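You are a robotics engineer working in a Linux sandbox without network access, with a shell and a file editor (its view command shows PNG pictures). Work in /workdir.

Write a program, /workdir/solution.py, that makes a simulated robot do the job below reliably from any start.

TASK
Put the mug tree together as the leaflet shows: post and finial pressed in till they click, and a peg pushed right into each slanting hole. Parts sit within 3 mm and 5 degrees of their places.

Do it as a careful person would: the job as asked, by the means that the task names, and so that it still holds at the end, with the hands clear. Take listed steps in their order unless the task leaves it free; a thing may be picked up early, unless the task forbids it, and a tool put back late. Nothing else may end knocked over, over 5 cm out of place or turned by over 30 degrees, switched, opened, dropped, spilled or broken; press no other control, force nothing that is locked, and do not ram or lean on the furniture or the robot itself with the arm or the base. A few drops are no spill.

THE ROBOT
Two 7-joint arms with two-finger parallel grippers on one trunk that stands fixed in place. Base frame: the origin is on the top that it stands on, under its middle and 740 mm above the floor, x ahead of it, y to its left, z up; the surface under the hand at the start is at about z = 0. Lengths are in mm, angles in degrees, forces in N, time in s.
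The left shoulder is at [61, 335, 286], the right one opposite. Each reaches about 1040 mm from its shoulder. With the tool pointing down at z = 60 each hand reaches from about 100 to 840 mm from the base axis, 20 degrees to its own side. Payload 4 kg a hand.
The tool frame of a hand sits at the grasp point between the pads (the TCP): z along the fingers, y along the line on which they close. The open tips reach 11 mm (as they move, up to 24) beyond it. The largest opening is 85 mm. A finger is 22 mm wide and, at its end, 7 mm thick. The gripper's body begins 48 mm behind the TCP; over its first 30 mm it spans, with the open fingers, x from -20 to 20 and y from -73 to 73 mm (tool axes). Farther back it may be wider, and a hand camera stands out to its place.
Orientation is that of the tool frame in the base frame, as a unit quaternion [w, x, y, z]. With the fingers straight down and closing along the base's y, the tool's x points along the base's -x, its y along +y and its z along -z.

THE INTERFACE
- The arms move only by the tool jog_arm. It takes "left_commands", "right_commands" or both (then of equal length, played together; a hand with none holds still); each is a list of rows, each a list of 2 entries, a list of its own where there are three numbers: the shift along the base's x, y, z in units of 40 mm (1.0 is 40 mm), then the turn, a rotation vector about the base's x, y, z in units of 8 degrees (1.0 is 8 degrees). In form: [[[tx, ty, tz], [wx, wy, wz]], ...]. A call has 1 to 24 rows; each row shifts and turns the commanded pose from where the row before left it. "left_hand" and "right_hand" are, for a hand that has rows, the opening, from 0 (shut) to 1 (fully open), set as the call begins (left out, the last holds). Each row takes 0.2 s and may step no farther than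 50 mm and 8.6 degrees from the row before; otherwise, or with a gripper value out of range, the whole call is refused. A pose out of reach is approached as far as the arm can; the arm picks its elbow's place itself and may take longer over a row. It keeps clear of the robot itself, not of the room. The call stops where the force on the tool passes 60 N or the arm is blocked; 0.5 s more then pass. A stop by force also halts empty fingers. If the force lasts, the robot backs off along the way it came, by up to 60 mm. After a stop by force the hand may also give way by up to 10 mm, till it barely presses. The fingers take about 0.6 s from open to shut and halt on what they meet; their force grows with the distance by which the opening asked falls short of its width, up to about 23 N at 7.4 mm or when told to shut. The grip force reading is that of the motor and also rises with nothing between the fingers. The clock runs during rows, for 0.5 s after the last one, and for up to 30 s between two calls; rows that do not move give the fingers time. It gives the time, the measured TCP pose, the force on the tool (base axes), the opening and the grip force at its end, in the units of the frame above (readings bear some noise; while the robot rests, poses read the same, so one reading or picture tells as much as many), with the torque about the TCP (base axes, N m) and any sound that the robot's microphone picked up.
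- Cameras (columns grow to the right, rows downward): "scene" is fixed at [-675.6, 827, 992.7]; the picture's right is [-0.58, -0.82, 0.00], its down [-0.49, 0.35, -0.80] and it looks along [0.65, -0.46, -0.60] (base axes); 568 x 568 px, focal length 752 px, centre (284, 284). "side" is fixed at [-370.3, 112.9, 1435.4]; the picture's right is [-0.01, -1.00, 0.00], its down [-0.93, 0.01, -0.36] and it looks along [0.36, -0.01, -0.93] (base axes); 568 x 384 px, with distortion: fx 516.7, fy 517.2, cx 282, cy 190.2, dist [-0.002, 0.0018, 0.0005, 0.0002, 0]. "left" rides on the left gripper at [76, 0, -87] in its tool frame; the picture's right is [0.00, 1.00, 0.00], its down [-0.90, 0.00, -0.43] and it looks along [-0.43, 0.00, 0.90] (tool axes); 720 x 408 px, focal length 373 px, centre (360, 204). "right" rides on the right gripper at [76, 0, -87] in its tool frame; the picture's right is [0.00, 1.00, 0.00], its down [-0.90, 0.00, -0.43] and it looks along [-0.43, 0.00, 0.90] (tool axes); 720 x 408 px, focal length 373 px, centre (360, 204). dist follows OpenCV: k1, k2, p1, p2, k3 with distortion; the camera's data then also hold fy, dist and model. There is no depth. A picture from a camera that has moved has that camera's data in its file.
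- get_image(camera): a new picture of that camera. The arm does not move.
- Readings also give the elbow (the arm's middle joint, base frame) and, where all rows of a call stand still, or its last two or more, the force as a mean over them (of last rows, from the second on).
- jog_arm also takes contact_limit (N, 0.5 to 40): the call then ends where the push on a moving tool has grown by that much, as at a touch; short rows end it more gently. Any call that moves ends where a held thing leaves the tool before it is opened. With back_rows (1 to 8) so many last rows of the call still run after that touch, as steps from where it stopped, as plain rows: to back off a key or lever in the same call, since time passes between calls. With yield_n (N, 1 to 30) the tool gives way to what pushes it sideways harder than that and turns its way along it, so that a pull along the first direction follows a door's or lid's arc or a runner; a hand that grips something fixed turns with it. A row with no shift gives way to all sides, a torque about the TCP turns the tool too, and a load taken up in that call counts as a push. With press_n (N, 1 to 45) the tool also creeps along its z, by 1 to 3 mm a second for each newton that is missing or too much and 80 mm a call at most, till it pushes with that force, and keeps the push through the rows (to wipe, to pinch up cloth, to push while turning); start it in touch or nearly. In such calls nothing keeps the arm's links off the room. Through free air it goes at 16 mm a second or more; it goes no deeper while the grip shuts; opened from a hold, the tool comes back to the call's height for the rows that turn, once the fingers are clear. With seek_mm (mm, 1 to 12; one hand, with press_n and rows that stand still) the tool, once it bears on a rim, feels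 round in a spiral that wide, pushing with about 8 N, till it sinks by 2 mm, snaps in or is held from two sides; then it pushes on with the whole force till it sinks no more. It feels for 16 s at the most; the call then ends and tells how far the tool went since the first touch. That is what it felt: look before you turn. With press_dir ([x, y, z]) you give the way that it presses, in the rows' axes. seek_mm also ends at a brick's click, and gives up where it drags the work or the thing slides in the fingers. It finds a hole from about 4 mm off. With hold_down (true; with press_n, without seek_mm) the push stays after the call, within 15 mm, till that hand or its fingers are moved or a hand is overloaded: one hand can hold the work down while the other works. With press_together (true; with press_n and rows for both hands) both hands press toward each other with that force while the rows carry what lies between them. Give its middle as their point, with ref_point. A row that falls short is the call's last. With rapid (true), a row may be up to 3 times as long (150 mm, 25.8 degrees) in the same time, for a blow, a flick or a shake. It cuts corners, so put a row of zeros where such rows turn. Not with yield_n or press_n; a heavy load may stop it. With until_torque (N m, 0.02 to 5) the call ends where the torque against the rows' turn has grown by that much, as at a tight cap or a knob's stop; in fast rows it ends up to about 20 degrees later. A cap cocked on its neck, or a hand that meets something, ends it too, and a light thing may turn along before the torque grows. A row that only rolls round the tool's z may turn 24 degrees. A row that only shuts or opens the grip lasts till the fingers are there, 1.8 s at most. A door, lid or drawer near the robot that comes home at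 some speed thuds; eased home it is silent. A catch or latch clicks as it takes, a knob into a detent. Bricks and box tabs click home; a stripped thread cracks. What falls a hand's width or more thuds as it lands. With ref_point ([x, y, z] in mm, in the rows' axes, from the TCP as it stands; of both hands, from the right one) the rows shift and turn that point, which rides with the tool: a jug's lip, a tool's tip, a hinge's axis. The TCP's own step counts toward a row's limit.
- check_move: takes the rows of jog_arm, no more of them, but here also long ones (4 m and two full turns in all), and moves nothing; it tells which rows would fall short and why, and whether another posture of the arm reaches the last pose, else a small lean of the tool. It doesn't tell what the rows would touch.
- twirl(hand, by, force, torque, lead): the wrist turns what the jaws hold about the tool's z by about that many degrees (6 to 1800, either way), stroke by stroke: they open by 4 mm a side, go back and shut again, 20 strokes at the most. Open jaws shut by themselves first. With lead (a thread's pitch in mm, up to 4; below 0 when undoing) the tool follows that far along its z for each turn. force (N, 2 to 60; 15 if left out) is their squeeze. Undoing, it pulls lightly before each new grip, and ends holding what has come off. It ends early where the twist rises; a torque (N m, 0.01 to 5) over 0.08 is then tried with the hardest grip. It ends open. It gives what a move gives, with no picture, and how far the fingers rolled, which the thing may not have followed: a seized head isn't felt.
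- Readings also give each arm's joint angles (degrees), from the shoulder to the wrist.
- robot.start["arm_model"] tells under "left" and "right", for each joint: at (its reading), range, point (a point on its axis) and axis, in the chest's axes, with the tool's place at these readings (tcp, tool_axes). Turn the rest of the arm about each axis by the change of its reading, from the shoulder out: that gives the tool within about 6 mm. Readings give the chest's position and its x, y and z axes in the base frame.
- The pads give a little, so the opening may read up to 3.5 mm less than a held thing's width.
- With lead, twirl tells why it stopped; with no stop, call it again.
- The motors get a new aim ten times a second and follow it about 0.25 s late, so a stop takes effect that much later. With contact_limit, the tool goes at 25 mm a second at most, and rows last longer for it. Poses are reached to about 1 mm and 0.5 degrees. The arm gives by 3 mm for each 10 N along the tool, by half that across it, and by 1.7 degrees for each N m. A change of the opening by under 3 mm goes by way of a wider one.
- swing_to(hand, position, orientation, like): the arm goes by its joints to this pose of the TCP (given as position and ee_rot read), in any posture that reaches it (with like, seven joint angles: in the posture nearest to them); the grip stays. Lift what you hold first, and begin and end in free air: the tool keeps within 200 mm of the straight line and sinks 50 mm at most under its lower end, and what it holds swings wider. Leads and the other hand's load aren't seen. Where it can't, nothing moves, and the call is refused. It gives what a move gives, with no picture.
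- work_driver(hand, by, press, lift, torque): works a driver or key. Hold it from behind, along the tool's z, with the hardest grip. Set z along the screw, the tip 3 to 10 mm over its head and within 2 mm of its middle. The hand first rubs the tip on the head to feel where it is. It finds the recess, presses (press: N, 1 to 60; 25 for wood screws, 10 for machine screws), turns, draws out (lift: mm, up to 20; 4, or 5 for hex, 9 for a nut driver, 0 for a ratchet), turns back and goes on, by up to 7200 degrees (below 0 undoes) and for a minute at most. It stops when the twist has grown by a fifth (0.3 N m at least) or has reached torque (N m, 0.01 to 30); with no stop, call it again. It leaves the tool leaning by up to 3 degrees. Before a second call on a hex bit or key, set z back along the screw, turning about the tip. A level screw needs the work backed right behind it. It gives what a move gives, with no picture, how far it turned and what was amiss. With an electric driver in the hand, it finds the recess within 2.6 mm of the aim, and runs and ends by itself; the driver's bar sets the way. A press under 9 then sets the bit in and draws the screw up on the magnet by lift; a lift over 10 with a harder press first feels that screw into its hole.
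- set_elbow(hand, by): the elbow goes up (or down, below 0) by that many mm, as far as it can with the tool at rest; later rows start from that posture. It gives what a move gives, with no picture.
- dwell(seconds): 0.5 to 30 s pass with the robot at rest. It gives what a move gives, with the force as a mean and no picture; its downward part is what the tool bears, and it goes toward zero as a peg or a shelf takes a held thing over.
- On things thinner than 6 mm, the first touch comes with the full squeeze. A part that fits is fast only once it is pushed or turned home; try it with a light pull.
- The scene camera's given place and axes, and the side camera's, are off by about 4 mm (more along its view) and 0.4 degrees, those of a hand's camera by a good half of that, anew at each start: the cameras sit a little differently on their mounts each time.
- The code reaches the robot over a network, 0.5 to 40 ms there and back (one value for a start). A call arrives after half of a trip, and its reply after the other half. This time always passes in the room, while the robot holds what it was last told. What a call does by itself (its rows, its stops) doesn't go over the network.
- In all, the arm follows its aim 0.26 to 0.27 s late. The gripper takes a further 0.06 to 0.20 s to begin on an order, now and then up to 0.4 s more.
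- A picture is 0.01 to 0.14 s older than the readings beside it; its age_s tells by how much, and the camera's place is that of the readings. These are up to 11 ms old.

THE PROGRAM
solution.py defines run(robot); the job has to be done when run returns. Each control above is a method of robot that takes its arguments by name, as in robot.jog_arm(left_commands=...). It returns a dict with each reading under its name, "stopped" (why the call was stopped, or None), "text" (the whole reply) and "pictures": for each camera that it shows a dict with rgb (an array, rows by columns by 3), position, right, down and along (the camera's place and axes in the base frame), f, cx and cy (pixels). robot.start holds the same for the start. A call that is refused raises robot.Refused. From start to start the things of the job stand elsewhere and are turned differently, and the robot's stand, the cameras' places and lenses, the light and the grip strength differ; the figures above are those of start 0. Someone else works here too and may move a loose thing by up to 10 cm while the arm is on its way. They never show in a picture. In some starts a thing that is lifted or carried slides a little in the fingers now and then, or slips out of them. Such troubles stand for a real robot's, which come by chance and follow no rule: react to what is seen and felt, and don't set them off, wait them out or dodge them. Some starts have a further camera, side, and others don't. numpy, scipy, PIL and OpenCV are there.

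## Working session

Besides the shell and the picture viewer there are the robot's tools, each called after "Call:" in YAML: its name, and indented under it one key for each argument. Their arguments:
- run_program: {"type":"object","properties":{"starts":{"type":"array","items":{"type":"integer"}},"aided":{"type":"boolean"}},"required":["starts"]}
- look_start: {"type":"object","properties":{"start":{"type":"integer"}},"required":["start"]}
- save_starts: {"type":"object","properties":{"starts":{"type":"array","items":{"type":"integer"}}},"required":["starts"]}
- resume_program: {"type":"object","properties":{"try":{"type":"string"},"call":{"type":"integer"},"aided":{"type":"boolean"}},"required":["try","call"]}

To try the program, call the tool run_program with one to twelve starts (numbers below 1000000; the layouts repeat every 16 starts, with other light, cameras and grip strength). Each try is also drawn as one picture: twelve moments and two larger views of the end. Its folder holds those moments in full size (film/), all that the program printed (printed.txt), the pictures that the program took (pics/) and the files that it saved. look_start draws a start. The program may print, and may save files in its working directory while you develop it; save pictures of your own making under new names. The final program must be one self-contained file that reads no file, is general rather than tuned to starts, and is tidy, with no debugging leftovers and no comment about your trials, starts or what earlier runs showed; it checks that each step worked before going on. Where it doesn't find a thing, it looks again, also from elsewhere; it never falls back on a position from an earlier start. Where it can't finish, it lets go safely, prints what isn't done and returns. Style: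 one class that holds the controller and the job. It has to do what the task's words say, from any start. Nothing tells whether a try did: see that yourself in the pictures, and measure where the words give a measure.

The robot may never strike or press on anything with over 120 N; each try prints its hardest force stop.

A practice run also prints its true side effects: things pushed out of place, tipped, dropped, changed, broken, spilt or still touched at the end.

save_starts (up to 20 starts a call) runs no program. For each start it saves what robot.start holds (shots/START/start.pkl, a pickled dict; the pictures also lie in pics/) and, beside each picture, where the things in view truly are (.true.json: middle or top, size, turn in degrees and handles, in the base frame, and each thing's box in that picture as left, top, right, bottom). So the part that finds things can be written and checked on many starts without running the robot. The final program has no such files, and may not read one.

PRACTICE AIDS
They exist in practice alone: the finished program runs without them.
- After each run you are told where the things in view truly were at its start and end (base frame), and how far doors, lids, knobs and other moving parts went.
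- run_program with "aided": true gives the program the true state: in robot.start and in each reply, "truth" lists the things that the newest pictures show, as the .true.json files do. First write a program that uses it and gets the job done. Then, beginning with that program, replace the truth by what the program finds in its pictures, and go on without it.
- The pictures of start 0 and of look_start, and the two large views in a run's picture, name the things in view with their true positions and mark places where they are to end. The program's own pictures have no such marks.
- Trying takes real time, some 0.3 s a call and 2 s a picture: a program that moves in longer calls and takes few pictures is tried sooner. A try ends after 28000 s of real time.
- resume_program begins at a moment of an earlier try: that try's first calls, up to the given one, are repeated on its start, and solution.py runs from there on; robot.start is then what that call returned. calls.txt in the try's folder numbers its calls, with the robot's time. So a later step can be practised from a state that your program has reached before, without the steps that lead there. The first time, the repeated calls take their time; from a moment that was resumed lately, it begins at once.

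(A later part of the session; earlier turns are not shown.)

View /tmp/a.png

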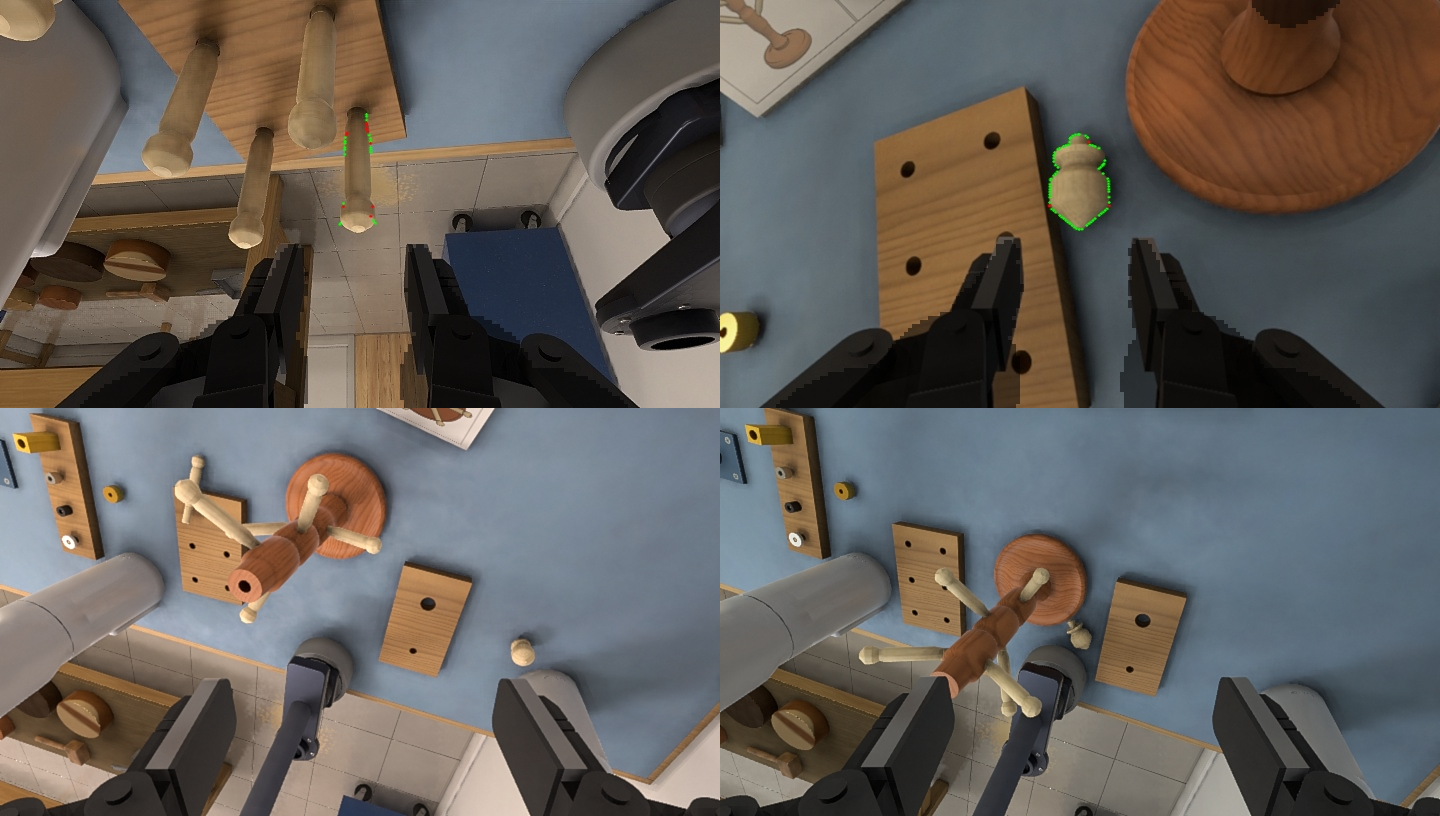

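```bash
cd /workdir && cat /tmp/planA.txt | cut -c1-200; for r in 034_start8 035_start63 035_start42 035_start33 035_start39 035_start32 035_start34; do echo $r; grep -A75 "slipped out" runs/$r/log.txt | grep "cand\|best .* take" | cut -c1-150 | head -8; done; grep -B3 LOST runs/03[1-5]*/log.txt | grep -v "best\|>\|fit" | cut -c1-150; grep -h -B1 -A1 " swing_to" runs/035_start42/calls.txt | sed -n 1,3p | cut -c1-300; grep -n "^201\|^200\|^202" runs/035_start42/calls.txt | cut -c1-300
```

```text
034_start8
  cand finial []
035_start63
  cand post [(1.37, [145.0, -492.0, 23.0], -0.0), (1.12, [144.0, -493.0, 26.0], -0.0), (0.82, [307.0, -671.0, 22.0], 0.0), (0.67, [308.0, -677.0, 14.0
  cand peg [(1.24, [267.0, -269.0, 0.0], 1.0), (1.17, [213.0, -281.0, 0.0], 1.0), (1.12, [256.0, -216.0, 1.0], 1.0), (1.11, [159.0, -292.0, 1.0], 1.0)
  cand finial [(1.42, [116.0, -778.0, 0.0], 1.0), (1.04, [124.0, -750.0, 27.0], 0.1), (0.91, [107.0, -805.0, 23.0], -0.0), (0.91, [110.0, -807.0, 23.0
  best right take the post [4.01 4.02 4.02] 42 63
  cand peg [(1.35, [222.0, -834.0, 5.0], 0.0), (1.2, [221.0, -834.0, 5.0], 0.0), (1.07, [150.0, -240.0, 1.0], 1.0), (1.03, [228.0, -745.0, 10.0], -0.1
  cand finial [(1.28, [115.0, -778.0, -0.0], 1.0), (0.9, [128.0, -752.0, 30.0], -0.1), (0.81, [101.0, -804.0, 15.0], 0.1), (0.81, [105.0, -800.0, 24.0
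  best right take the middle peg 1 [0.82 0.86 1.15] 3 3
035_start42
  cand peg [(1.19, [197.0, 211.0, 43.0], -0.4), (1.07, [99.0, 218.0, 0.0], 1.0), (1.03, [156.0, 165.0, 0.0], 1.0), (0.95, [277.0, 209.0, 11.0], 0.3), 
  cand finial [(1.25, [134.0, -267.0, 0.0], 1.0), (0.81, [146.0, -241.0, 33.0], -0.1), (0.73, [122.0, -294.0, 17.0], 0.1), (0.72, [126.0, -296.0, 17.0
  best right take the middle peg 2 [2.33 2.36 2.57] 6 48
035_start33
  cand peg [(1.28, [302.0, 50.0, 7.0], 0.0), (1.15, [302.0, 50.0, 8.0], -0.0), (1.11, [61.0, 116.0, 1.0], 1.0), (0.97, [284.0, 137.0, 7.0], 0.0), (0.8
  cand finial [(1.32, [17.0, -129.0, 9.0], 1.0), (0.9, [-9.0, -139.0, 23.0], 0.3), (0.84, [36.0, -123.0, 32.0], -0.1), (0.83, [-12.0, -138.0, 23.0], 0
  best right take the middle peg 1 [2.3  2.47 2.65] 15 51
035_start39
  cand peg [(0.84, [143.0, 245.0, -0.0], 1.0), (0.81, [127.0, 193.0, 14.0], 1.0), (0.71, [203.0, 128.0, 1.0], 1.0)]
  cand finial [(1.34, [181.0, -220.0, 1.0], 1.0), (0.83, [182.0, -191.0, 34.0], -0.1), (0.75, [170.0, -247.0, 14.0], 0.2), (0.71, [179.0, -249.0, 21.0
  best right take the middle peg 2 [2.08 2.17 2.22] 8 9
035_start32
  cand peg [(1.32, [113.0, 237.0, 25.0], -0.0), (1.21, [67.0, 176.0, 0.0], 1.0), (1.14, [113.0, 237.0, 25.0], -0.0), (1.04, [131.0, 149.0, 24.0], 0.0)
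  cand finial [(1.15, [1.0, -144.0, -0.0], 1.0), (0.65, [-27.0, -149.0, 18.0], 0.0), (0.64, [24.0, -145.0, 25.0], -0.1), (0.57, [-22.0, -151.0, 24.0],
  best right take the lower peg 2 [2.69 2.71 2.83] 24 54
035_start34
  cand post [(1.27, [271.0, -228.0, 2.0], 1.0)]
  cand peg [(1.2, [260.0, 216.0, 1.0], 1.0), (1.16, [206.0, 224.0, 1.0], 1.0), (1.11, [268.0, 270.0, 1.0], 1.0), (1.1, [151.0, 233.0, 0.0], 1.0), (1.0
  cand finial [(1.26, [33.0, -187.0, 10.0], 1.0), (0.79, [51.0, -165.0, 38.0], -0.0), (0.77, [14.0, -210.0, 29.0], 0.0), (0.71, [9.0, -208.0, 26.0], 0
  best right take the post [1.85 1.94 2.1 ] 4 4
runs/034_start8/log.txt:   LOST 367 ['heard: thud', 'stopped (left hand): the held thing left the tool; the commanded pose is now the measured one']
--
runs/035_start32/log.txt-    209 jog_a r t=414.4 [112.5, 239.2, 145.1] F [0.0, 1.0, -1.1] o 14.6 q [70, 39, 0, 90, -39, 50, -80]  
runs/035_start32/log.txt-INJECT ('drop', 'lower peg 2')
runs/035_start32/log.txt:   LOST 213 []
--
runs/035_start33/log.txt-    199 swing r t=381.6 [416.0, -12.3, 272.7] F [-0.1, 0.1, -0.4] o 14.6 q [52, 28, 37, 84, -36, 82, -127]  
runs/035_start33/log.txt-    200 swing r t=383.5 [345.7, -0.3, 213.5] F [-0.4, -0.9, -0.4] o 14.6 q [52, 35, 42, 98, -52, 86, -146]  
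runs/035_start33/log.txt-INJECT ('dropfar', 'middle peg 1')
runs/035_start33/log.txt:   LOST 202 []
--
runs/035_start34/log.txt-    49 jog_a r t=116.4 [268.7, -228.6, 270.3] F [0.4, 0.8, -1.1] o 37.9 q [24, -8, -1, 121, 0, 66, 125]  
runs/035_start34/log.txt-INJECT ('drop', 'post')
runs/035_start34/log.txt:   LOST 53 []
--
runs/035_start36/log.txt-    354 swing l t=636.6 [185.1, 67.3, 386.4] F [-0.3, 0.1, -0.1] o 27.9 q [73, -4, 4, 95, 4, 88, 67]  
runs/035_start36/log.txt-    355 swing l t=637.9 [184.5, 2.7, 322.6] F [1.2, -0.1, -0.8] o 27.9 q [74, 6, 2, 97, 3, 77, 63]  
runs/035_start36/log.txt-INJECT ('dropfar', 'finial')
runs/035_start36/log.txt:   LOST 357 []
--
runs/035_start39/log.txt-INJECT ('dropat', 'middle peg 2', (-20, 110, 260))
runs/035_start39/log.txt-    233 swing r t=420.7 [203.4, 128.9, 260.1] F [-1.3, -0.5, 0.6] o 14.3 q [56, 36, 0, 73, -25, 88, -54]  
runs/035_start39/log.txt:   LOST 235 []
--
runs/035_start42/log.txt:   LOST 201 ['stopped (left hand): the held thing left the tool; the commanded pose is now the measured one']
--
runs/035_start43/log.txt-INJECT ('drop', 'finial')
runs/035_start43/log.txt:   LOST 449 []
--
runs/035_start63/log.txt-    79 swing r t=182.4 [207.3, -504.2, 316.4] F [0.6, -0.1, -1.9] o 37.1 q [-42, 0, -1, 107, 6, 87, 25]  
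runs/035_start63/log.txt-    80 swing r t=183.8 [208.0, -440.8, 252.9] F [0.5, 0.6, -1.8] o 37.1 q [-37, -1, -6, 121, 4, 75, 15]  
runs/035_start63/log.txt-INJECT ('dropfar', 'post')
runs/035_start63/log.txt:   LOST 82 []
--
runs/035_start63/log.txt-    305 swing r t=598.1 [214.4, -280.3, 234.7] F [0.7, -1.5, -0.2] o 14.5 q [-20, 16, -51, 118, 9, 82, -10]  
runs/035_start63/log.txt-    306 swing r t=601.3 [239.4, -729.9, 429.2] F [-0.2, -0.4, -0.2] o 14.5 q [-66, 18, 0, 62, 0, 100, -24]  
runs/035_start63/log.txt:   LOST 307 ['heard: thud, thud', 'stopped (right hand): the held thing left the tool; the commanded pose is now the measured
2 2.5 s jog_arm
3 7.4 s swing_to
4 12.0 s swing_to
200:200 358.1 s get_image
201:201 361.7 s swing_to
202:202 362.8 s jog_arm
```

```bash
cd /workdir; cat /tmp/planA.txt; pgrep -af plan.py; wc -l dev/*.py | tail -60; cat mk.sh
```

```text
8459 sh -c python3 plan.py l 27 32 33 11 9; python3 plan.py 40 200
    81 dev/base.py
    20 dev/bed.py
     1 dev/ck.py
   352 dev/core.py
   282 dev/core_old.py
    15 dev/data.py
   101 dev/dbg.py
    19 dev/e1.py
    21 dev/e10.py
    33 dev/e2.py
    22 dev/e20.py
    37 dev/e3.py
    20 dev/e4.py
    23 dev/e5.py
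    19 dev/e6.py
    13 dev/e7.py
    25 dev/e8.py
    16 dev/e9.py
     6 dev/edit.py
     9 dev/ex.py
    17 dev/feas.py
   231 dev/find.py
   121 dev/head.py
    36 dev/inject.py
    19 dev/io_.py
   418 dev/job.py
    19 dev/mont.py
    55 dev/off.py
   106 dev/plan.py
    16 dev/res.py
    17 dev/rp.py
   141 dev/see.py
   111 dev/see_old.py
    63 dev/see_sift.py
    98 dev/shapes.py
    67 dev/shapes_old.py
    11 dev/stop1.py
    11 dev/sum.py
    33 dev/t20.py
    28 dev/t21.py
    18 dev/t22.py
     7 dev/t23.py
    17 dev/t24.py
    15 dev/t25.py
    12 dev/t26.py
     9 dev/t27.py
    22 dev/t30.py
     7 dev/t31.py
     7 dev/t32.py
    14 dev/t33.py
    10 dev/t34.py
    22 dev/t35.py
    14 dev/t36.py
    17 dev/t37.py
     7 dev/t38.py
    26 dev/t39.py
     4 dev/tail.py
     2 dev/truth0.py
    18 dev/tw.py
  2981 total
#!/bin/bash
cd /workdir
P="dev/head.py dev/shapes.py dev/core.py dev/see.py dev/find.py dev/job.py"
if [ "$1" = final ]; then cat $P dev/tail.py | grep -v '# DEV' > solution.py; else cat $P dev/dbg.py $(for f in "$@"; do echo dev/$f.py; done) > solution.py; fi
python3 -m py_compile solution.py
```

```bash
cd /workdir; cat dev/head.py dev/shapes.py
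```

```text
import itertools
from collections import Counter
from contextlib import suppress
from functools import partial

import cv2
import numpy as np
from scipy import ndimage
from scipy.sparse.csgraph import shortest_path
from scipy.spatial.distance import cdist
from scipy.spatial.transform import Rotation

HANDS = ('left', 'right')
OUTWARD = dict(left=1, right=-1)
X, Y, Z = np.eye(3)
BACK, LIFT, FAR, NEAR, ENTRY = 55.0, 70.0, 30.0, 5.0, 9.0
CELL = 5.0
CELLS = np.stack(np.meshgrid(np.arange(-100, 750, CELL), np.arange(-1150, 1150, CELL), 0, indexing='ij'), 3)[:, :, 0]
CAMERA_AT = np.array([76.0, 0.0, -87.0])
CAMERA_AXES = Rotation.from_matrix([[0, -0.9028, -0.43], [1, 0, 0], [0, -0.43, 0.9028]]).as_matrix()


def unit(v):
    v = np.asarray(v, float)
    return v / np.maximum(np.linalg.norm(v, axis=-1, keepdims=True), 1e-12)


def turn(axis, degrees):
    return Rotation.from_rotvec(unit(axis) * np.radians(degrees)).as_matrix()


def bearing(azimuth, elevation=0.0):
    a, e = np.radians(azimuth), np.radians(elevation)
    return np.array([np.cos(a) * np.cos(e), np.sin(a) * np.cos(e), np.sin(e)])


def pose(at, z=Z, x=None):
    """A 4 x 4 pose at a point, with its z as given and its x as near to x as can be."""
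    z = unit(z)
    x = np.asarray(x if x is not None else X if abs(z[0]) < 0.9 else Y, float)
    x = unit(x - z * (x @ z))
    return rigid(np.column_stack([x, np.cross(z, x), z]), at)


def rigid(rotation=np.eye(3), at=(0, 0, 0)):
    out = np.eye(4)
    out[:3, :3], out[:3, 3] = rotation, at
    return out


def shifted(frame, by):
    return rigid(at=by) @ frame


def carry(frames, points):
    """Points (or balls: x, y, z, radius) of a frame, in the frame that it is given in."""
    points = np.asarray(points, float)
    moved = points[..., :3] @ np.swapaxes(frames[..., :3, :3], -1, -2)
    moved = moved + (frames[..., None, :3, 3] if frames.ndim > 2 else frames[:3, 3])
    if points.shape[-1] == 3:
        return moved
    return np.concatenate([moved, np.broadcast_to(points[..., 3:], moved.shape[:-1] + (1,))], -1)


def gap(a, b):
    """The shift (mm) and the rotation vector (degrees) that lead from pose a to pose b."""
    return b[:3, 3] - a[:3, 3], Rotation.from_matrix(b[:3, :3] @ a[:3, :3].T).as_rotvec(degrees=True)


def rod(a, b, radius):
    count = int(np.linalg.norm(np.subtract(b, a)) / (0.8 * radius)) + 2
    return np.column_stack([np.linspace(a, b, count), np.full(count, radius)])


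def block(frame, low, high):
    """A box as the planes (outward normal, offset) that bound it."""
    normals = np.vstack([frame[:3, :3].T, -frame[:3, :3].T])
    return np.column_stack([normals, normals @ frame[:3, 3] + np.concatenate([high, np.negative(low)])])


def tip_reach(opening):
    return 24.0 - 13.0 * (opening / 85.0) ** 2


def hand_balls(opening):
    """Balls that cover the gripper, its cameras and the wrist, in the tool's frame."""
    half, tip = opening / 2, tip_reach(opening)
    finger = [(x, half + y, tip - back, r) for x in (-7, 0, 7)
              for y, back, r in ((3.5, 4, 4), (3.8, 12, 4.5), (4.5, 21, 5), (6, 31, 6.5))]
    finger += [(0, half + 9, tip - 48, 16), (0, half / 2 + 31, tip / 2 - 56, 18),
               (0, 46 + half / 4, -80, 19), (0, 20, -70, 22), (-42, 10, -98, 25), (58, 22, -152, 27)]
    finger = np.array(finger, float)
    body = [(81, 0, -98, 24), (50, 0, -112, 14)] + [(0, 0, z, 43) for z in range(-120, -260, -33)]
    return np.vstack([finger, finger * (1, -1, 1, 1), body])


def nudge(by):
    """Small changes of pose, each a shift (mm) and a rotation vector (degrees)."""
    out = np.tile(np.eye(4), by.shape[:-1] + (1, 1))
    out[..., :3, :3], out[..., :3, 3] = Rotation.from_rotvec(by[..., 3:], degrees=True).as_matrix(), by[..., :3]
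    return out


def spun(frame, angles):
    """A pose turned about its own z by each of the angles."""
    return frame @ nudge(np.outer(angles, np.eye(6)[5]))


def backed(tools):
    return tools @ rigid(at=-BACK * Z)


def grasp(height, lean, back=0.0):
    """The tool's pose in the frame of a part, which it takes from above at a height, leaning toward the part's x."""
    return rigid(turn(X, 180) @ turn(Y, -lean), height * Z) @ rigid(at=-back * Z)


def viewpoint(eye, target, up):
    """The tool pose whose camera sees the target from the eye, in the upper middle of its picture."""
    camera = pose(eye, target - eye, np.cross(target - eye, up)) @ rigid(turn(X, -8))
    return camera @ np.linalg.inv(rigid(CAMERA_AXES, CAMERA_AT))


def ramp(value, zero, one):
    return np.clip((value - zero) / (one - zero), 0, 1)


def girth(shape, heights):
    return np.interp(heights, *shape['profile'], left=-1, right=-1)


def turned(name, wood, profile, grasps=()):
    """A part off the lathe, from the (height, radius) corners of its profile; its z runs up from its lower end.

    Each of its grasps is a height, the width there and the angles by which the tool may lean from its axis."""
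    corners = np.array([(profile[0][0], 0), *profile, (profile[-1][0], 0)], float)
    rings = np.vstack([np.column_stack([np.linspace(a, b, count), np.tile(unit(b - a), (count, 1))])
                       for a, b in zip(corners, corners[1:]) for count in [int(np.linalg.norm(b - a) / 1.5) + 2]])
    height, radius, rise, spread = rings.T[..., None, None]
    spokes = np.array([bearing(angle) for angle in range(0, 361, 6)])
    length = corners[-1, 0]
    shape = dict(name=name, wood=wood, profile=corners[1:-1].T, length=length, grasps=grasps, rims=np.zeros((0, 9)),
                 skin=np.concatenate([radius * spokes + height * Z, rise * spokes - spread * Z], 2))
    heights = np.arange(4, length - 3, max(6, length / 25))
    radii = np.minimum(girth(shape, heights), np.minimum(heights, length - heights) + 3).clip(0, 22)
    disc = [(*(ring * spoke + 11 * Z), 12) for ring in (35, 55) for spoke in spokes[1::2] if ring < corners[1, 1]]
    return dict(shape, balls=np.vstack([np.column_stack([heights[:, None] * Z, radii]), *disc]))


def drilled(shape, holes, radius):
    """The shape with the rims of holes (poses at their mouths): points, tangents and the surface's normals."""
    rims = [shape['rims']]
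    for hole in holes:
        points = carry(hole, [radius * bearing(angle) for angle in range(0, 360, 10)])
        normals = np.tile(Z, (len(points), 1))
        if hole[2, 2] < 0.99:
            for _ in range(4):
                points += hole[:3, 2] * (BARREL - np.hypot(*points[:, :2].T))[:, None]
            normals = unit(points * (1, 1, 0))
        rims.append(np.hstack([points, unit(np.roll(points, 1, 0) - np.roll(points, -1, 0)), normals]))
    return dict(shape, rims=np.vstack(rims))


def outline(shape, eye):
    """The points of a shape's outline as seen from the eye, the ways that lead off the wood, and which are rims."""
    skin = shape['skin']
    facing = (skin[..., 3:] * (eye - skin[..., :3])).sum(2)
    found = []
    for a, b in ((np.s_[1:], np.s_[:-1]), (np.s_[:, 1:], np.s_[:, :-1])):
        cut = facing[a] * facing[b] < 0
        share = facing[a][cut] / (facing[a][cut] - facing[b][cut])
        found.append(skin[a][cut] + share[:, None] * (skin[b][cut] - skin[a][cut]))
    edge, rims = np.vstack(found), shape['rims']
    rims = rims[(unit(eye - rims[:, :3]) * rims[:, 6:]).sum(1) > 0.3]
    rims = np.hstack([rims[:, :3], np.cross(rims[:, 3:6], unit(eye - rims[:, :3]))])
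    steps = np.geomspace(1.5, 260, 70)
    kept = []
    for points, ahead in ((edge, np.append(steps, -steps)), (rims, steps)):
        ray = points[:, None, :3] + unit(eye - points[:, None, :3]) * ahead[:, None]
        kept.append(points[~(np.hypot(ray[..., 0], ray[..., 1]) < girth(shape, ray[..., 2]) - 0.2).any(1)])
    return np.vstack(kept), np.repeat([False, True], [len(points) for points in kept])


def body(shape, frame, pivot, doubt):
    """A shape at a pose that may be off by a doubt: shifts (mm) along and turns (degrees) about the pivot's axes."""
    return dict(shape=shape, frame=frame, pivot=pivot, doubt=np.array(doubt, float))


def displaced(part, by):
    pivot = part['pivot'] @ nudge(by)
    return dict(part, pivot=pivot, frame=pivot @ np.linalg.inv(part['pivot']) @ part['frame'])


# The kit, as heights above the table in the finished tree or above a part's lower end.
LEAFLET_HEIGHT, LEAFLET_LEAN = 270.0, 27.0
BARREL, SLANT, TOP = 19.0, 35.0, 246.0
# A peg hangs loosely in its hole, by the least angle on an edge between two facets of its tenon and by the most on a
# facet. While the tree is touched, the pegs in it creep from edge to facet. A peg's x points to one of its facets.
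FACET, EDGE_SAG, MOST_LEAN = 30.0, 3.4, 4.45
FOOT_PROFILE = [(0, 62), (3, 66), (11.7, 66), (15.1, 63.5), (16.8, 59.5), (22, 22)]
STEM_PROFILE = [(22.01, 21), (27, 22), (33, 18), (44, 13.7), (56, 13.7), (71, 17), (75, 19), (109.5, 19), (116, 14.4),
                (120, 14.4), (126, 19), (163.5, 19), (170, 14.4), (174, 14.4), (181, 19), (217, 19), (223.6, 14.6),
                (TOP, 13.5)]
FOOT = turned('foot', 'cherry', FOOT_PROFILE)
TRUNK = turned('tree', 'cherry', FOOT_PROFILE + STEM_PROFILE)
POST = turned('post', 'cherry', [(0, 8.5), (1, 9.7), (16, 9.7)] + [(z - 6, radius) for z, radius in STEM_PROFILE],
              [(198, 38, (15, 0, 30, 45)), (138, 38, (60, 75, 90, -75, -90))])
PEG = turned('peg', 'maple', [(0, 3.8), (1, 4.75), (22, 4.75), (29, 6.5), (70, 6.5), (75, 5.5), (80, 8), (85, 8), (89, 3.5)],
             [(76, 16, (30, 45, 15)), (62, 13, (45, 60, 75))])
FINIAL = turned('finial', 'maple', [(0, 3.9), (1, 4.85), (10, 4.85), (10.01, 12.5), (13, 12.5), (17, 8.7), (24, 14),
                                    (36, 14), (47, 1.5)], [(44, 28, (30, 15, 45, 0)), (32, 28, (45, 60, 75))])

# The leaflet's steps in their order: the part, its hole's mouth in the tree, and the hole's depth and radius.
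STEPS = {'post': dict(shape=POST, hole=rigid(at=22 * Z), depth=16.0, radius=10.0)}
STEPS.update({f'{level} peg {1 + side}': dict(
    shape=PEG, hole=pose(BARREL * bearing(angle) + (97.4 + 54 * k) * Z, bearing(angle, SLANT), Z), depth=17.4, radius=4.9)
    for k, level in enumerate(('lower', 'middle', 'upper')) for side, angle in enumerate((60 * k, 60 * k + 180))})
STEPS['finial'] = dict(shape=FINIAL, hole=rigid(at=TOP * Z), depth=10.0, radius=4.9)
PEG_STEPS = [step for step in STEPS if STEPS[step]['shape'] is PEG]
```

```bash
cd /workdir; cat dev/core.py
```

```text
class Failed(Exception):
    """A step that could not be done."""


class MugTree:
    def __init__(self, robot):
        self.robot, self.now = robot, robot.start
        self.random = np.random.default_rng(1)
        self.arms = {hand: self.read_arm(hand) for hand in HANDS}
        self.aim = {hand: self.tool(hand) for hand in HANDS}
        self.trail = {hand: self.joints(hand) for hand in HANDS}
        self.mount = {hand: np.eye(4) for hand in HANDS}
        self.balls = {'mast': np.vstack([rod((0, 0, 110), (-260, 0, 1000), 28), [(0, 0, 20, 56), (0, 0, 60, 48)]])}
        self.solids = {'table': np.array([[0, 0, 1.0, 0]]), 'plate': block(np.eye(4), (-115, -27, 88), (77, 27, 111)),
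                       'behind the mast': block(pose(110 * Z, (-260, 0, 890)), (-2000, -20, -500), (0, 20, 2000))}
        self.heard, self.table_tint, self.relief, self.leaflets = '', {}, None, None
        self.bare, self.paper = np.zeros((2, *CELLS.shape[:2]), bool)
        self.tree, self.done, self.loose, self.held = None, set(), {}, {}
        self.bounds, self.board_turn = np.zeros(3), 0.0
        self.mount_doubt = np.diag(np.tile([1.5, 1.5, 3.5, 0.2, 0.2, 0.2], 2) ** 2)

    # ---------------------------------------------------------------- kinematics

    def read_arm(self, hand):
        """The arm's model, restated for all joints at zero."""
        model = self.robot.start['arm_model'][hand]
        chest = rigid(np.transpose(self.now['chest axes']), self.now['chest position'])
        tool = rigid(Rotation.from_matrix(np.transpose(model['tool_axes'])).as_matrix(), model['tcp'])
        arm = dict(points=carry(chest, model['point']), axes=unit(model['axis']) @ chest[:3, :3].T, tool=chest @ tool)
        tool, points, axes = self.forward(arm, -np.array([model['at']]))
        return dict(points=points[0], axes=axes[0], tool=tool[0], limits=np.array(model['range']))

    @staticmethod
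    def forward(arm, joints):
        """Tool poses, joint points and joint axes for rows of joint angles."""
        link, points, axes = np.tile(np.eye(4), (len(joints), 1, 1)), [], []
        for point, axis, angle in zip(arm['points'], arm['axes'], np.radians(joints).T):
            points.append(link[:, :3, :3] @ point + link[:, :3, 3])
            axes.append(link[:, :3, :3] @ axis)
            link[:, :3, :3] = link[:, :3, :3] @ Rotation.from_rotvec(angle[:, None] * axis).as_matrix()
            link[:, :3, 3] = points[-1] - link[:, :3, :3] @ point
        return link @ arm['tool'], np.stack(points, 1), np.stack(axes, 1)

    def converge(self, hand, joints, goals, steps=5):
        """The nearest joint angles that reach the goals, and which of them do."""
        joints = np.array(joints, float)
        for _ in range(steps):
            tool, points, axes = self.forward(self.arms[hand], joints)
            twist = Rotation.from_matrix(goals[..., :3, :3] @ tool[:, :3, :3].transpose(0, 2, 1)).as_rotvec()
            error = np.hstack([(goals[..., :3, 3] - tool[:, :3, 3]) / 300, twist])
            jac = np.concatenate([np.cross(axes, tool[:, None, :3, 3] - points) / 300, axes], 2)
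            gain = np.linalg.solve(jac.transpose(0, 2, 1) @ jac + 1e-3 * np.eye(6), error[..., None])
            joints += np.degrees(jac @ gain)[..., 0]
        return joints, np.linalg.norm(error, axis=1) < 0.004

    def slack(self, hand, joints):
        """Degrees to spare before the arm would begin to swing its elbow or fall short."""
        limits = self.arms[hand]['limits']
        low, high = limits[:, 0] + (14, 12, 14, 16, 14, 10, 14), limits[:, 1] - (14, 12, 14, 3, 14, 10, 14)
        return np.minimum(joints - low, high - joints).min(-1)

    def postures(self, hand, goals):
        """Joint angles for tool poses, over the elbow's swivel and the shoulder's and wrist's two ways."""
        arm = self.arms[hand]
        heights = arm['points'][:, 2]
        upper, fore, length = heights[3] - heights[1], heights[5] - heights[3], arm['tool'][2, 3] - heights[5]
        signs = np.sign(arm['axes'].sum(1))
        span = goals[:, :3, 3] - length * goals[:, :3, 2] - np.append(arm['points'][0, :2], heights[1])
        reach = np.linalg.norm(span, axis=1)
        swivels = np.radians([-75, -50, -25, 0, 25, 50, 75])
        index = np.flatnonzero((reach > 245) & (reach < upper + fore - 4))
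        if not len(index):
            return index, np.zeros((0, 7))
        index, swivel = np.repeat(index, len(swivels)), np.tile(swivels, len(index))[:, None]
        along, reach = unit(span[index]), reach[index, None]
        side = unit(np.cross(along, Z))
        lift = np.arccos((upper ** 2 + reach ** 2 - fore ** 2) / (2 * upper * reach))
        first = np.cos(lift) * along + np.sin(lift) * (np.cos(swivel) * np.cross(side, along) + np.sin(swivel) * side)
        second = unit(span[index] - upper * first)
        hinge = signs[3] * unit(np.cross(first, second))
        shoulder, elbow = (np.stack([np.cross(hinge, link), hinge, link], 2) for link in (first, second))
        wrist = elbow.transpose(0, 2, 1) @ goals[index, :3, :3] @ arm['tool'][:3, :3].T

        def euler(m, way):
            return np.column_stack([np.arctan2(way * m[:, 1, 2], way * m[:, 0, 2]),
                                    way * np.arccos(np.clip(m[:, 2, 2], -1, 1)),
                                    np.arctan2(way * m[:, 2, 1], -way * m[:, 2, 0])])

        bend = signs[3] * np.arccos((first * second).sum(1))
        joints = np.degrees(np.vstack([np.column_stack([euler(shoulder, a), bend, euler(wrist, b)])
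                                       for a in (1, -1) for b in (1, -1)])) * signs
        keep = self.slack(hand, joints) > -3
        index, joints = np.tile(index, 4)[keep], joints[keep]
        if len(index):
            joints, keep = self.converge(hand, joints, goals[index], 4)
            keep &= self.slack(hand, joints) > 0
            index, joints = index[keep], joints[keep]
        return index, joints

    # ---------------------------------------------------------------- clearance

    def tool(self, hand):
        w, x, y, z = self.now[hand + '_ee_rot']
        return rigid(Rotation.from_quat([x, y, z, w]).as_matrix(), self.now[hand + '_position'])

    def joints(self, hand):
        return np.array(self.now[hand + '_joint angles'], float)

    def opening(self, hand):
        return self.now[hand + '_opening']

    def link_balls(self, hand, joints):
        """Tool poses, and balls that cover the arm from above its shoulder to its wrist."""
        tool, points, _ = self.forward(self.arms[hand], joints)
        radii = [56, 52, 50, 50, 50, 52, 56, 66, 52, 46, 46, 46, 48, 58]
        centres = np.concatenate([np.linspace(points[:, 1], points[:, 3], 9, axis=1)[:, 1:],
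                                  np.linspace(points[:, 3], points[:, 5], 7, axis=1)[:, 1:]], 1)
        return tool, np.concatenate([centres, np.tile(radii, (len(joints), 1))[..., None]], 2)

    def stand_balls(self, hand):
        x, y, top = self.arms[hand]['points'][0, :2].tolist() + [self.arms[hand]['points'][1, 2]]
        return np.vstack([rod((x, y, 0), (x, y, 170), 50), [(x - 20, y, 40, 48), (x, y, 220, 58), (x, y, top, 70)]])

    def elbow_room(self, hand):
        """Balls over an arm's shoulder that the other arm has to leave free if this one is to move about."""
        shoulder = self.arms[hand]['points'][1]
        return rod(shoulder, shoulder + 350 * Z, 90)

    def riders(self, hand):
        """Balls that cover the hand and what it carries, in the tool's frame."""
        part = self.held.get(hand)
        load = [carry(np.linalg.inv(part['grasp']), part['shape']['balls'])] if part else []
        return np.vstack([hand_balls(self.opening(hand)), *load])

    def arm_balls(self, hand, empty=False):
        links = self.link_balls(hand, self.joints(hand)[None])[1][0]
        return np.vstack([links, carry(self.tool(hand), hand_balls(self.opening(hand)) if empty else self.riders(hand))])

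    @staticmethod
    def other(hand):
        return HANDS[hand == 'left']

    def room(self, balls, fixed, skip=()):
        """The least distance of each row of balls from the fixed balls and the known things."""
        fixed = np.vstack([fixed] + [b for name, b in self.balls.items() if name not in skip])
        flat = balls.reshape(-1, 4)
        near = np.concatenate([(cdist(part[:, :3], fixed[:, :3]) - fixed[:, 3]).min(1)
                               for part in np.array_split(flat, len(flat) // 4000 + 1)])
        for name, planes in self.solids.items():
            if name not in skip:
                near = np.minimum(near, (flat[:, :3] @ planes[:, :3].T - planes[:, 3]).max(1))
        if self.relief is not None:
            above = np.maximum(flat[:, 2] - LEAFLET_HEIGHT - 2 * CELL, 0)
            cells = (flat[:, :3] - above[:, None] * Z - CELLS[0, 0]) / CELL
            near = np.minimum(near, np.hypot(ndimage.map_coordinates(self.relief, cells.T, order=1, mode='nearest'), above))
        return (near - flat[:, 3]).reshape(balls.shape[:-1]).min(-1)

    def hand_room(self, hand, tools, own, skip=(), partner=None):
        """Room round balls that ride on the tool; partner stands for the other arm, if not as it is now."""
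        partner = self.arm_balls(self.other(hand)) if partner is None else partner
        return self.room(carry(tools, own), np.vstack([partner] + [self.stand_balls(h) for h in HANDS]), skip)

    def link_room(self, hand, joints, own, partner=None):
        """Room round the arm's links, and between the upper arm and what rides on the tool."""
        other = self.other(hand)
        partner = self.arm_balls(other) if partner is None else partner
        tool, links = self.link_balls(hand, joints)
        rider = carry(tool, own[own[:, 3] > 8])
        apart = np.linalg.norm(rider[:, :, None, :3] - links[:, None, :6, :3], axis=3)
        apart = (apart - rider[:, :, None, 3] - links[:, None, :6, 3]).min((1, 2))
        return np.minimum(apart, self.room(links, np.vstack([partner, self.stand_balls(other)])))

    def best_postures(self, hand, tracks, own, partner=None):
        """For tracks (rows of tool poses that follow each other by jogs): the best first posture and its cost."""
        costs, best = np.full(len(tracks), np.inf), np.zeros((len(tracks), 7))
        index, first = self.postures(hand, tracks[:, 0])
        joints, cost = first, np.zeros(len(index))
        for k in range(tracks.shape[1]):
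            if not len(index):
                return best, costs
            joints, reached = self.converge(hand, joints, tracks[index, k], 5 if k else 1)
            slack, room = self.slack(hand, joints), self.link_room(hand, joints, own, partner)
            cost = np.maximum(cost, 4 / (np.maximum(slack, 0) + 3) + 15 / np.clip(room, 1, 80))
            keep = reached & (slack > 0) & (room > 12)
            index, first, joints, cost = index[keep], first[keep], joints[keep], cost[keep]
        if len(index):
            elbow = self.forward(self.arms[hand], first)[1][:, 3, 2]
            cost += (710 - elbow) / 500 + np.abs(first - self.joints(hand)).sum(1) / 700
            order = np.argsort(-cost)
            costs[index[order]], best[index[order]] = cost[order], first[order]
        return best, costs

    # ---------------------------------------------------------------- motion

    def call(self, control, **arguments):
        """Use one of the robot's controls, and keep track of its aims, its sounds and what it holds."""
        self.now = getattr(self.robot, control)(**arguments)
        self.heard += ''.join(line for line in self.now['text'].splitlines() if line.startswith('heard'))
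        if self.now['stopped']:
            self.aim = {hand: self.tool(hand) for hand in HANDS}
        for hand in [hand for hand in self.held if self.opening(hand) < 5]:
            raise Failed(f"the {self.held.pop(hand)['shape']['name']} has slipped out of the fingers")
        return self.now['stopped']

    def route(self, hand, goal, effort):
        """Postures that lead to the goal by straight lines in joint space, well clear of everything."""
        own, partner = self.riders(hand), self.arm_balls(self.other(hand))
        count, spread, margin, tries = ((0, 0, 25, 20), (120, 20, 22, 80), (400, 35, 14, 250))[effort]

        def measure(joints):
            tools, links = self.link_balls(hand, joints)
            balls = np.concatenate([carry(tools, own), links[:, 3:]], 1)
            room = np.minimum(self.hand_room(hand, tools, own, (), partner), self.link_room(hand, joints, own, partner))
            return room, (balls[..., 2] - balls[..., 3]).min(1)

        def free(joints):
            room, height = measure(joints)
            away = cdist(joints, ends, 'chebyshev')
            need = np.minimum(margin, (end_room - 2 + 0.3 * away).min(1))
            floor = np.minimum(280 if self.relief is None else 185, (end_height - 15 + 0.7 * away).min(1))
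            return (room > need) & (height > floor)

        ends = np.array([self.joints(hand), goal])
        end_room, end_height = measure(ends)
        exits = [shifted(tool, far * unit(way)) for tool in self.forward(self.arms[hand], ends)[0] for far in (90, 220)
                 for way in (Z, -tool[:3, 2], Z - tool[:3, 2], Z + Y * OUTWARD[hand], Y * OUTWARD[hand])]
        exits = self.converge(hand, np.repeat(ends, 10, 0), np.array(exits))[0]
        first, last = (self.random.choice(np.vstack([end, more]), count) for end, more in zip(ends, np.split(exits, 2)))
        between = first + self.random.uniform(-0.3, 1.3, (count, 1)).clip(0, 1) * (last - first)
        between += self.random.normal(0, spread, (count, 7)) * self.random.uniform(0.1, 1, (count, 1))
        nodes = np.vstack([exits, self.trail[hand], between])
        nodes = nodes[self.slack(hand, nodes) > -2]
        nodes = np.vstack([ends, nodes[free(nodes)]])
        weights = nodes * (1, 1.5, 1, 1.5, 0.7, 1, 0.4)
        graph, clear = cdist(weights, weights) ** 1.2 + 120, set()
        blocked = np.zeros(len(nodes))
        for _ in range(tries):
            length, before = shortest_path(graph * (1 + 0.05 * (blocked + blocked[:, None])), 'D', indices=1, return_predecessors=True)
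            if np.isinf(length[0]):
                break
            path = [0]
            while path[-1] != 1:
                path.append(before[path[-1]])
            for a, b in zip(path, path[1:]):
                if (a, b) not in clear:
                    line = np.linspace(nodes[a], nodes[b], int(np.abs(nodes[a] - nodes[b]).max() / 2) + 3)
                    if not (free(line[1::4]).all() and free(line).all()):
                        graph[a, b] = graph[b, a] = np.inf
                        blocked[[a, b]] += 1
                        break
                    clear.add((a, b))
            else:
                return nodes[path]
        return None

    def swing(self, hand, path):
        """Swing along a path of postures, in shorter swings where the arm refuses; tells whether it kept to the path."""
        here, ahead, self.trail[hand] = path[0], list(path[1:]), path
        while ahead:
            span = np.abs(ahead[0] - here).max()
            if span < 100:
                (tool,), (points,), _ = self.forward(self.arms[hand], ahead[0][None])
                x, y, z, w = Rotation.from_matrix(tool[:3, :3]).as_quat().tolist()
                try:
                    if self.call('swing_to', hand=hand, position=tool[:3, 3].tolist(), orientation=[w, x, y, z],
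                                 like=ahead[0].tolist()):
                        raise Failed(self.now['stopped'])
                    self.aim[hand], here = tool, ahead.pop(0)
                    if np.linalg.norm(points[3] - self.now[hand + '_elbow']) > 30:
                        return False
                    continue
                except self.robot.Refused:
                    if span < 20:
                        return False
            ahead.insert(0, here + (ahead[0] - here) / max(2, span // 100 + 1))
        return True

    def lead(self, hand, *goals, step=30.0, **options):
        """Lead the tool straight through some poses, in rows of about a step (mm); tells why it stopped, if it did."""
        rows = []
        for goal in goals:
            shift, spin = gap(self.aim[hand], goal)
            count = int(max(np.linalg.norm(shift) / step, np.linalg.norm(spin) / min(8, max(step / 3, 1)))) + 1
            rows += [[(shift / count / 40).tolist(), (spin / count / 8).tolist()]] * count
            self.aim[hand] = goal
        for first in range(0, len(rows), 24):
            if self.call('jog_arm', **{hand + '_commands': rows[first:first + 24]}, **options):
                break
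        return self.now['stopped']

    def shift(self, hand, by, **options):
        return self.lead(hand, shifted(self.aim[hand], by), **options)

    def jog(self, hand, *goals, **options):
        """Lead the tool through poses that it has to reach; a touch just before the last one is let pass."""
        stopped = self.lead(hand, *goals, **options)
        shift, spin = gap(self.tool(hand), goals[-1])
        if np.linalg.norm(shift) > 5 or np.linalg.norm(spin) > 3:
            self.aim[hand] = self.tool(hand)
            raise Failed(stopped or f'the {hand} hand falls short')

    def grip(self, hand, opening):
        self.lead(hand, self.aim[hand], **{hand + '_hand': min(1.0, opening / 85)})
        return self.opening(hand)

    def release(self, hand, opening):
        """Open the fingers and draw them back."""
        self.held.pop(hand, None)
        self.grip(hand, opening)
        self.lead(hand, backed(self.aim[hand]), step=12)

    def rate(self, hand, tracks, own, margin, skip=(), partner=None, give=0.0):
        """The best first posture for each track, and a cost that is steep below a margin and infinite beyond its give."""
        joints, costs, room = np.zeros((len(tracks), 7)), np.full(len(tracks), np.inf), np.full(len(tracks), np.inf)
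        for k in np.argsort(tracks[..., 2, 3].mean(0)):
            if np.any(clear := room > margin - give):
                room[clear] = np.minimum(room[clear], self.hand_room(hand, tracks[clear, k], own, skip, partner))
        if np.any(clear := room > margin - give):
            joints[clear], costs[clear] = self.best_postures(hand, tracks[clear], own, partner)
        return joints, costs + 5 / np.clip(room - margin + 2, 2, 40) + np.maximum(margin - room, 0)

    def swing_to_best(self, hand, joints, costs, purpose):
        """Swing to the cheapest of some postures, favouring those that there is an easy way to; gives its number."""
        order = [k for k in np.argsort(costs) if np.isfinite(costs[k])]
        for _, effort, k in sorted((costs[k] + 0.6 * effort, effort, k) for effort, count in enumerate((24, 8, 3))
                                   for k in order[:count]):
            if (path := self.route(hand, joints[k], effort)) is not None and self.swing(hand, path):
                return k
        raise Failed(f'the {hand} arm finds no way to {purpose}')

    def go_to_any(self, hand, tools, penalties, purpose):
        joints, costs = self.rate(hand, np.array(tools)[:, None], self.riders(hand), 20)
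        self.swing_to_best(hand, joints, costs + penalties, purpose)

    def park(self, hand):
        """Bring a hand up and out to its own side of the work."""
        middle, side = 0 if self.tree is None else self.tree[1, 3], OUTWARD[hand]
        spots = list(itertools.product((240, 320), (220, 290, 360), (430, 500), range(0, 360, 45)))
        tools = [pose((x, middle + side * out, z), -Z, bearing(angle)) for x, out, z, angle in spots]
        if np.abs(np.array(tools) - self.tool(hand)).max((1, 2)).min() < 2 and self.tool(hand)[2, 2] < -0.99:
            return
        self.go_to_any(hand, tools, [(360 - out) / 200 for _, out, _, _ in spots], 'stand aside')

    def park_both(self):
        """Park the higher hand first, unless the other arm is in its way."""
        higher = max(HANDS, key=lambda hand: self.tool(hand)[2, 3])
        with suppress(Failed):
            self.park(higher)
        self.park(self.other(higher))
        self.park(higher)
```

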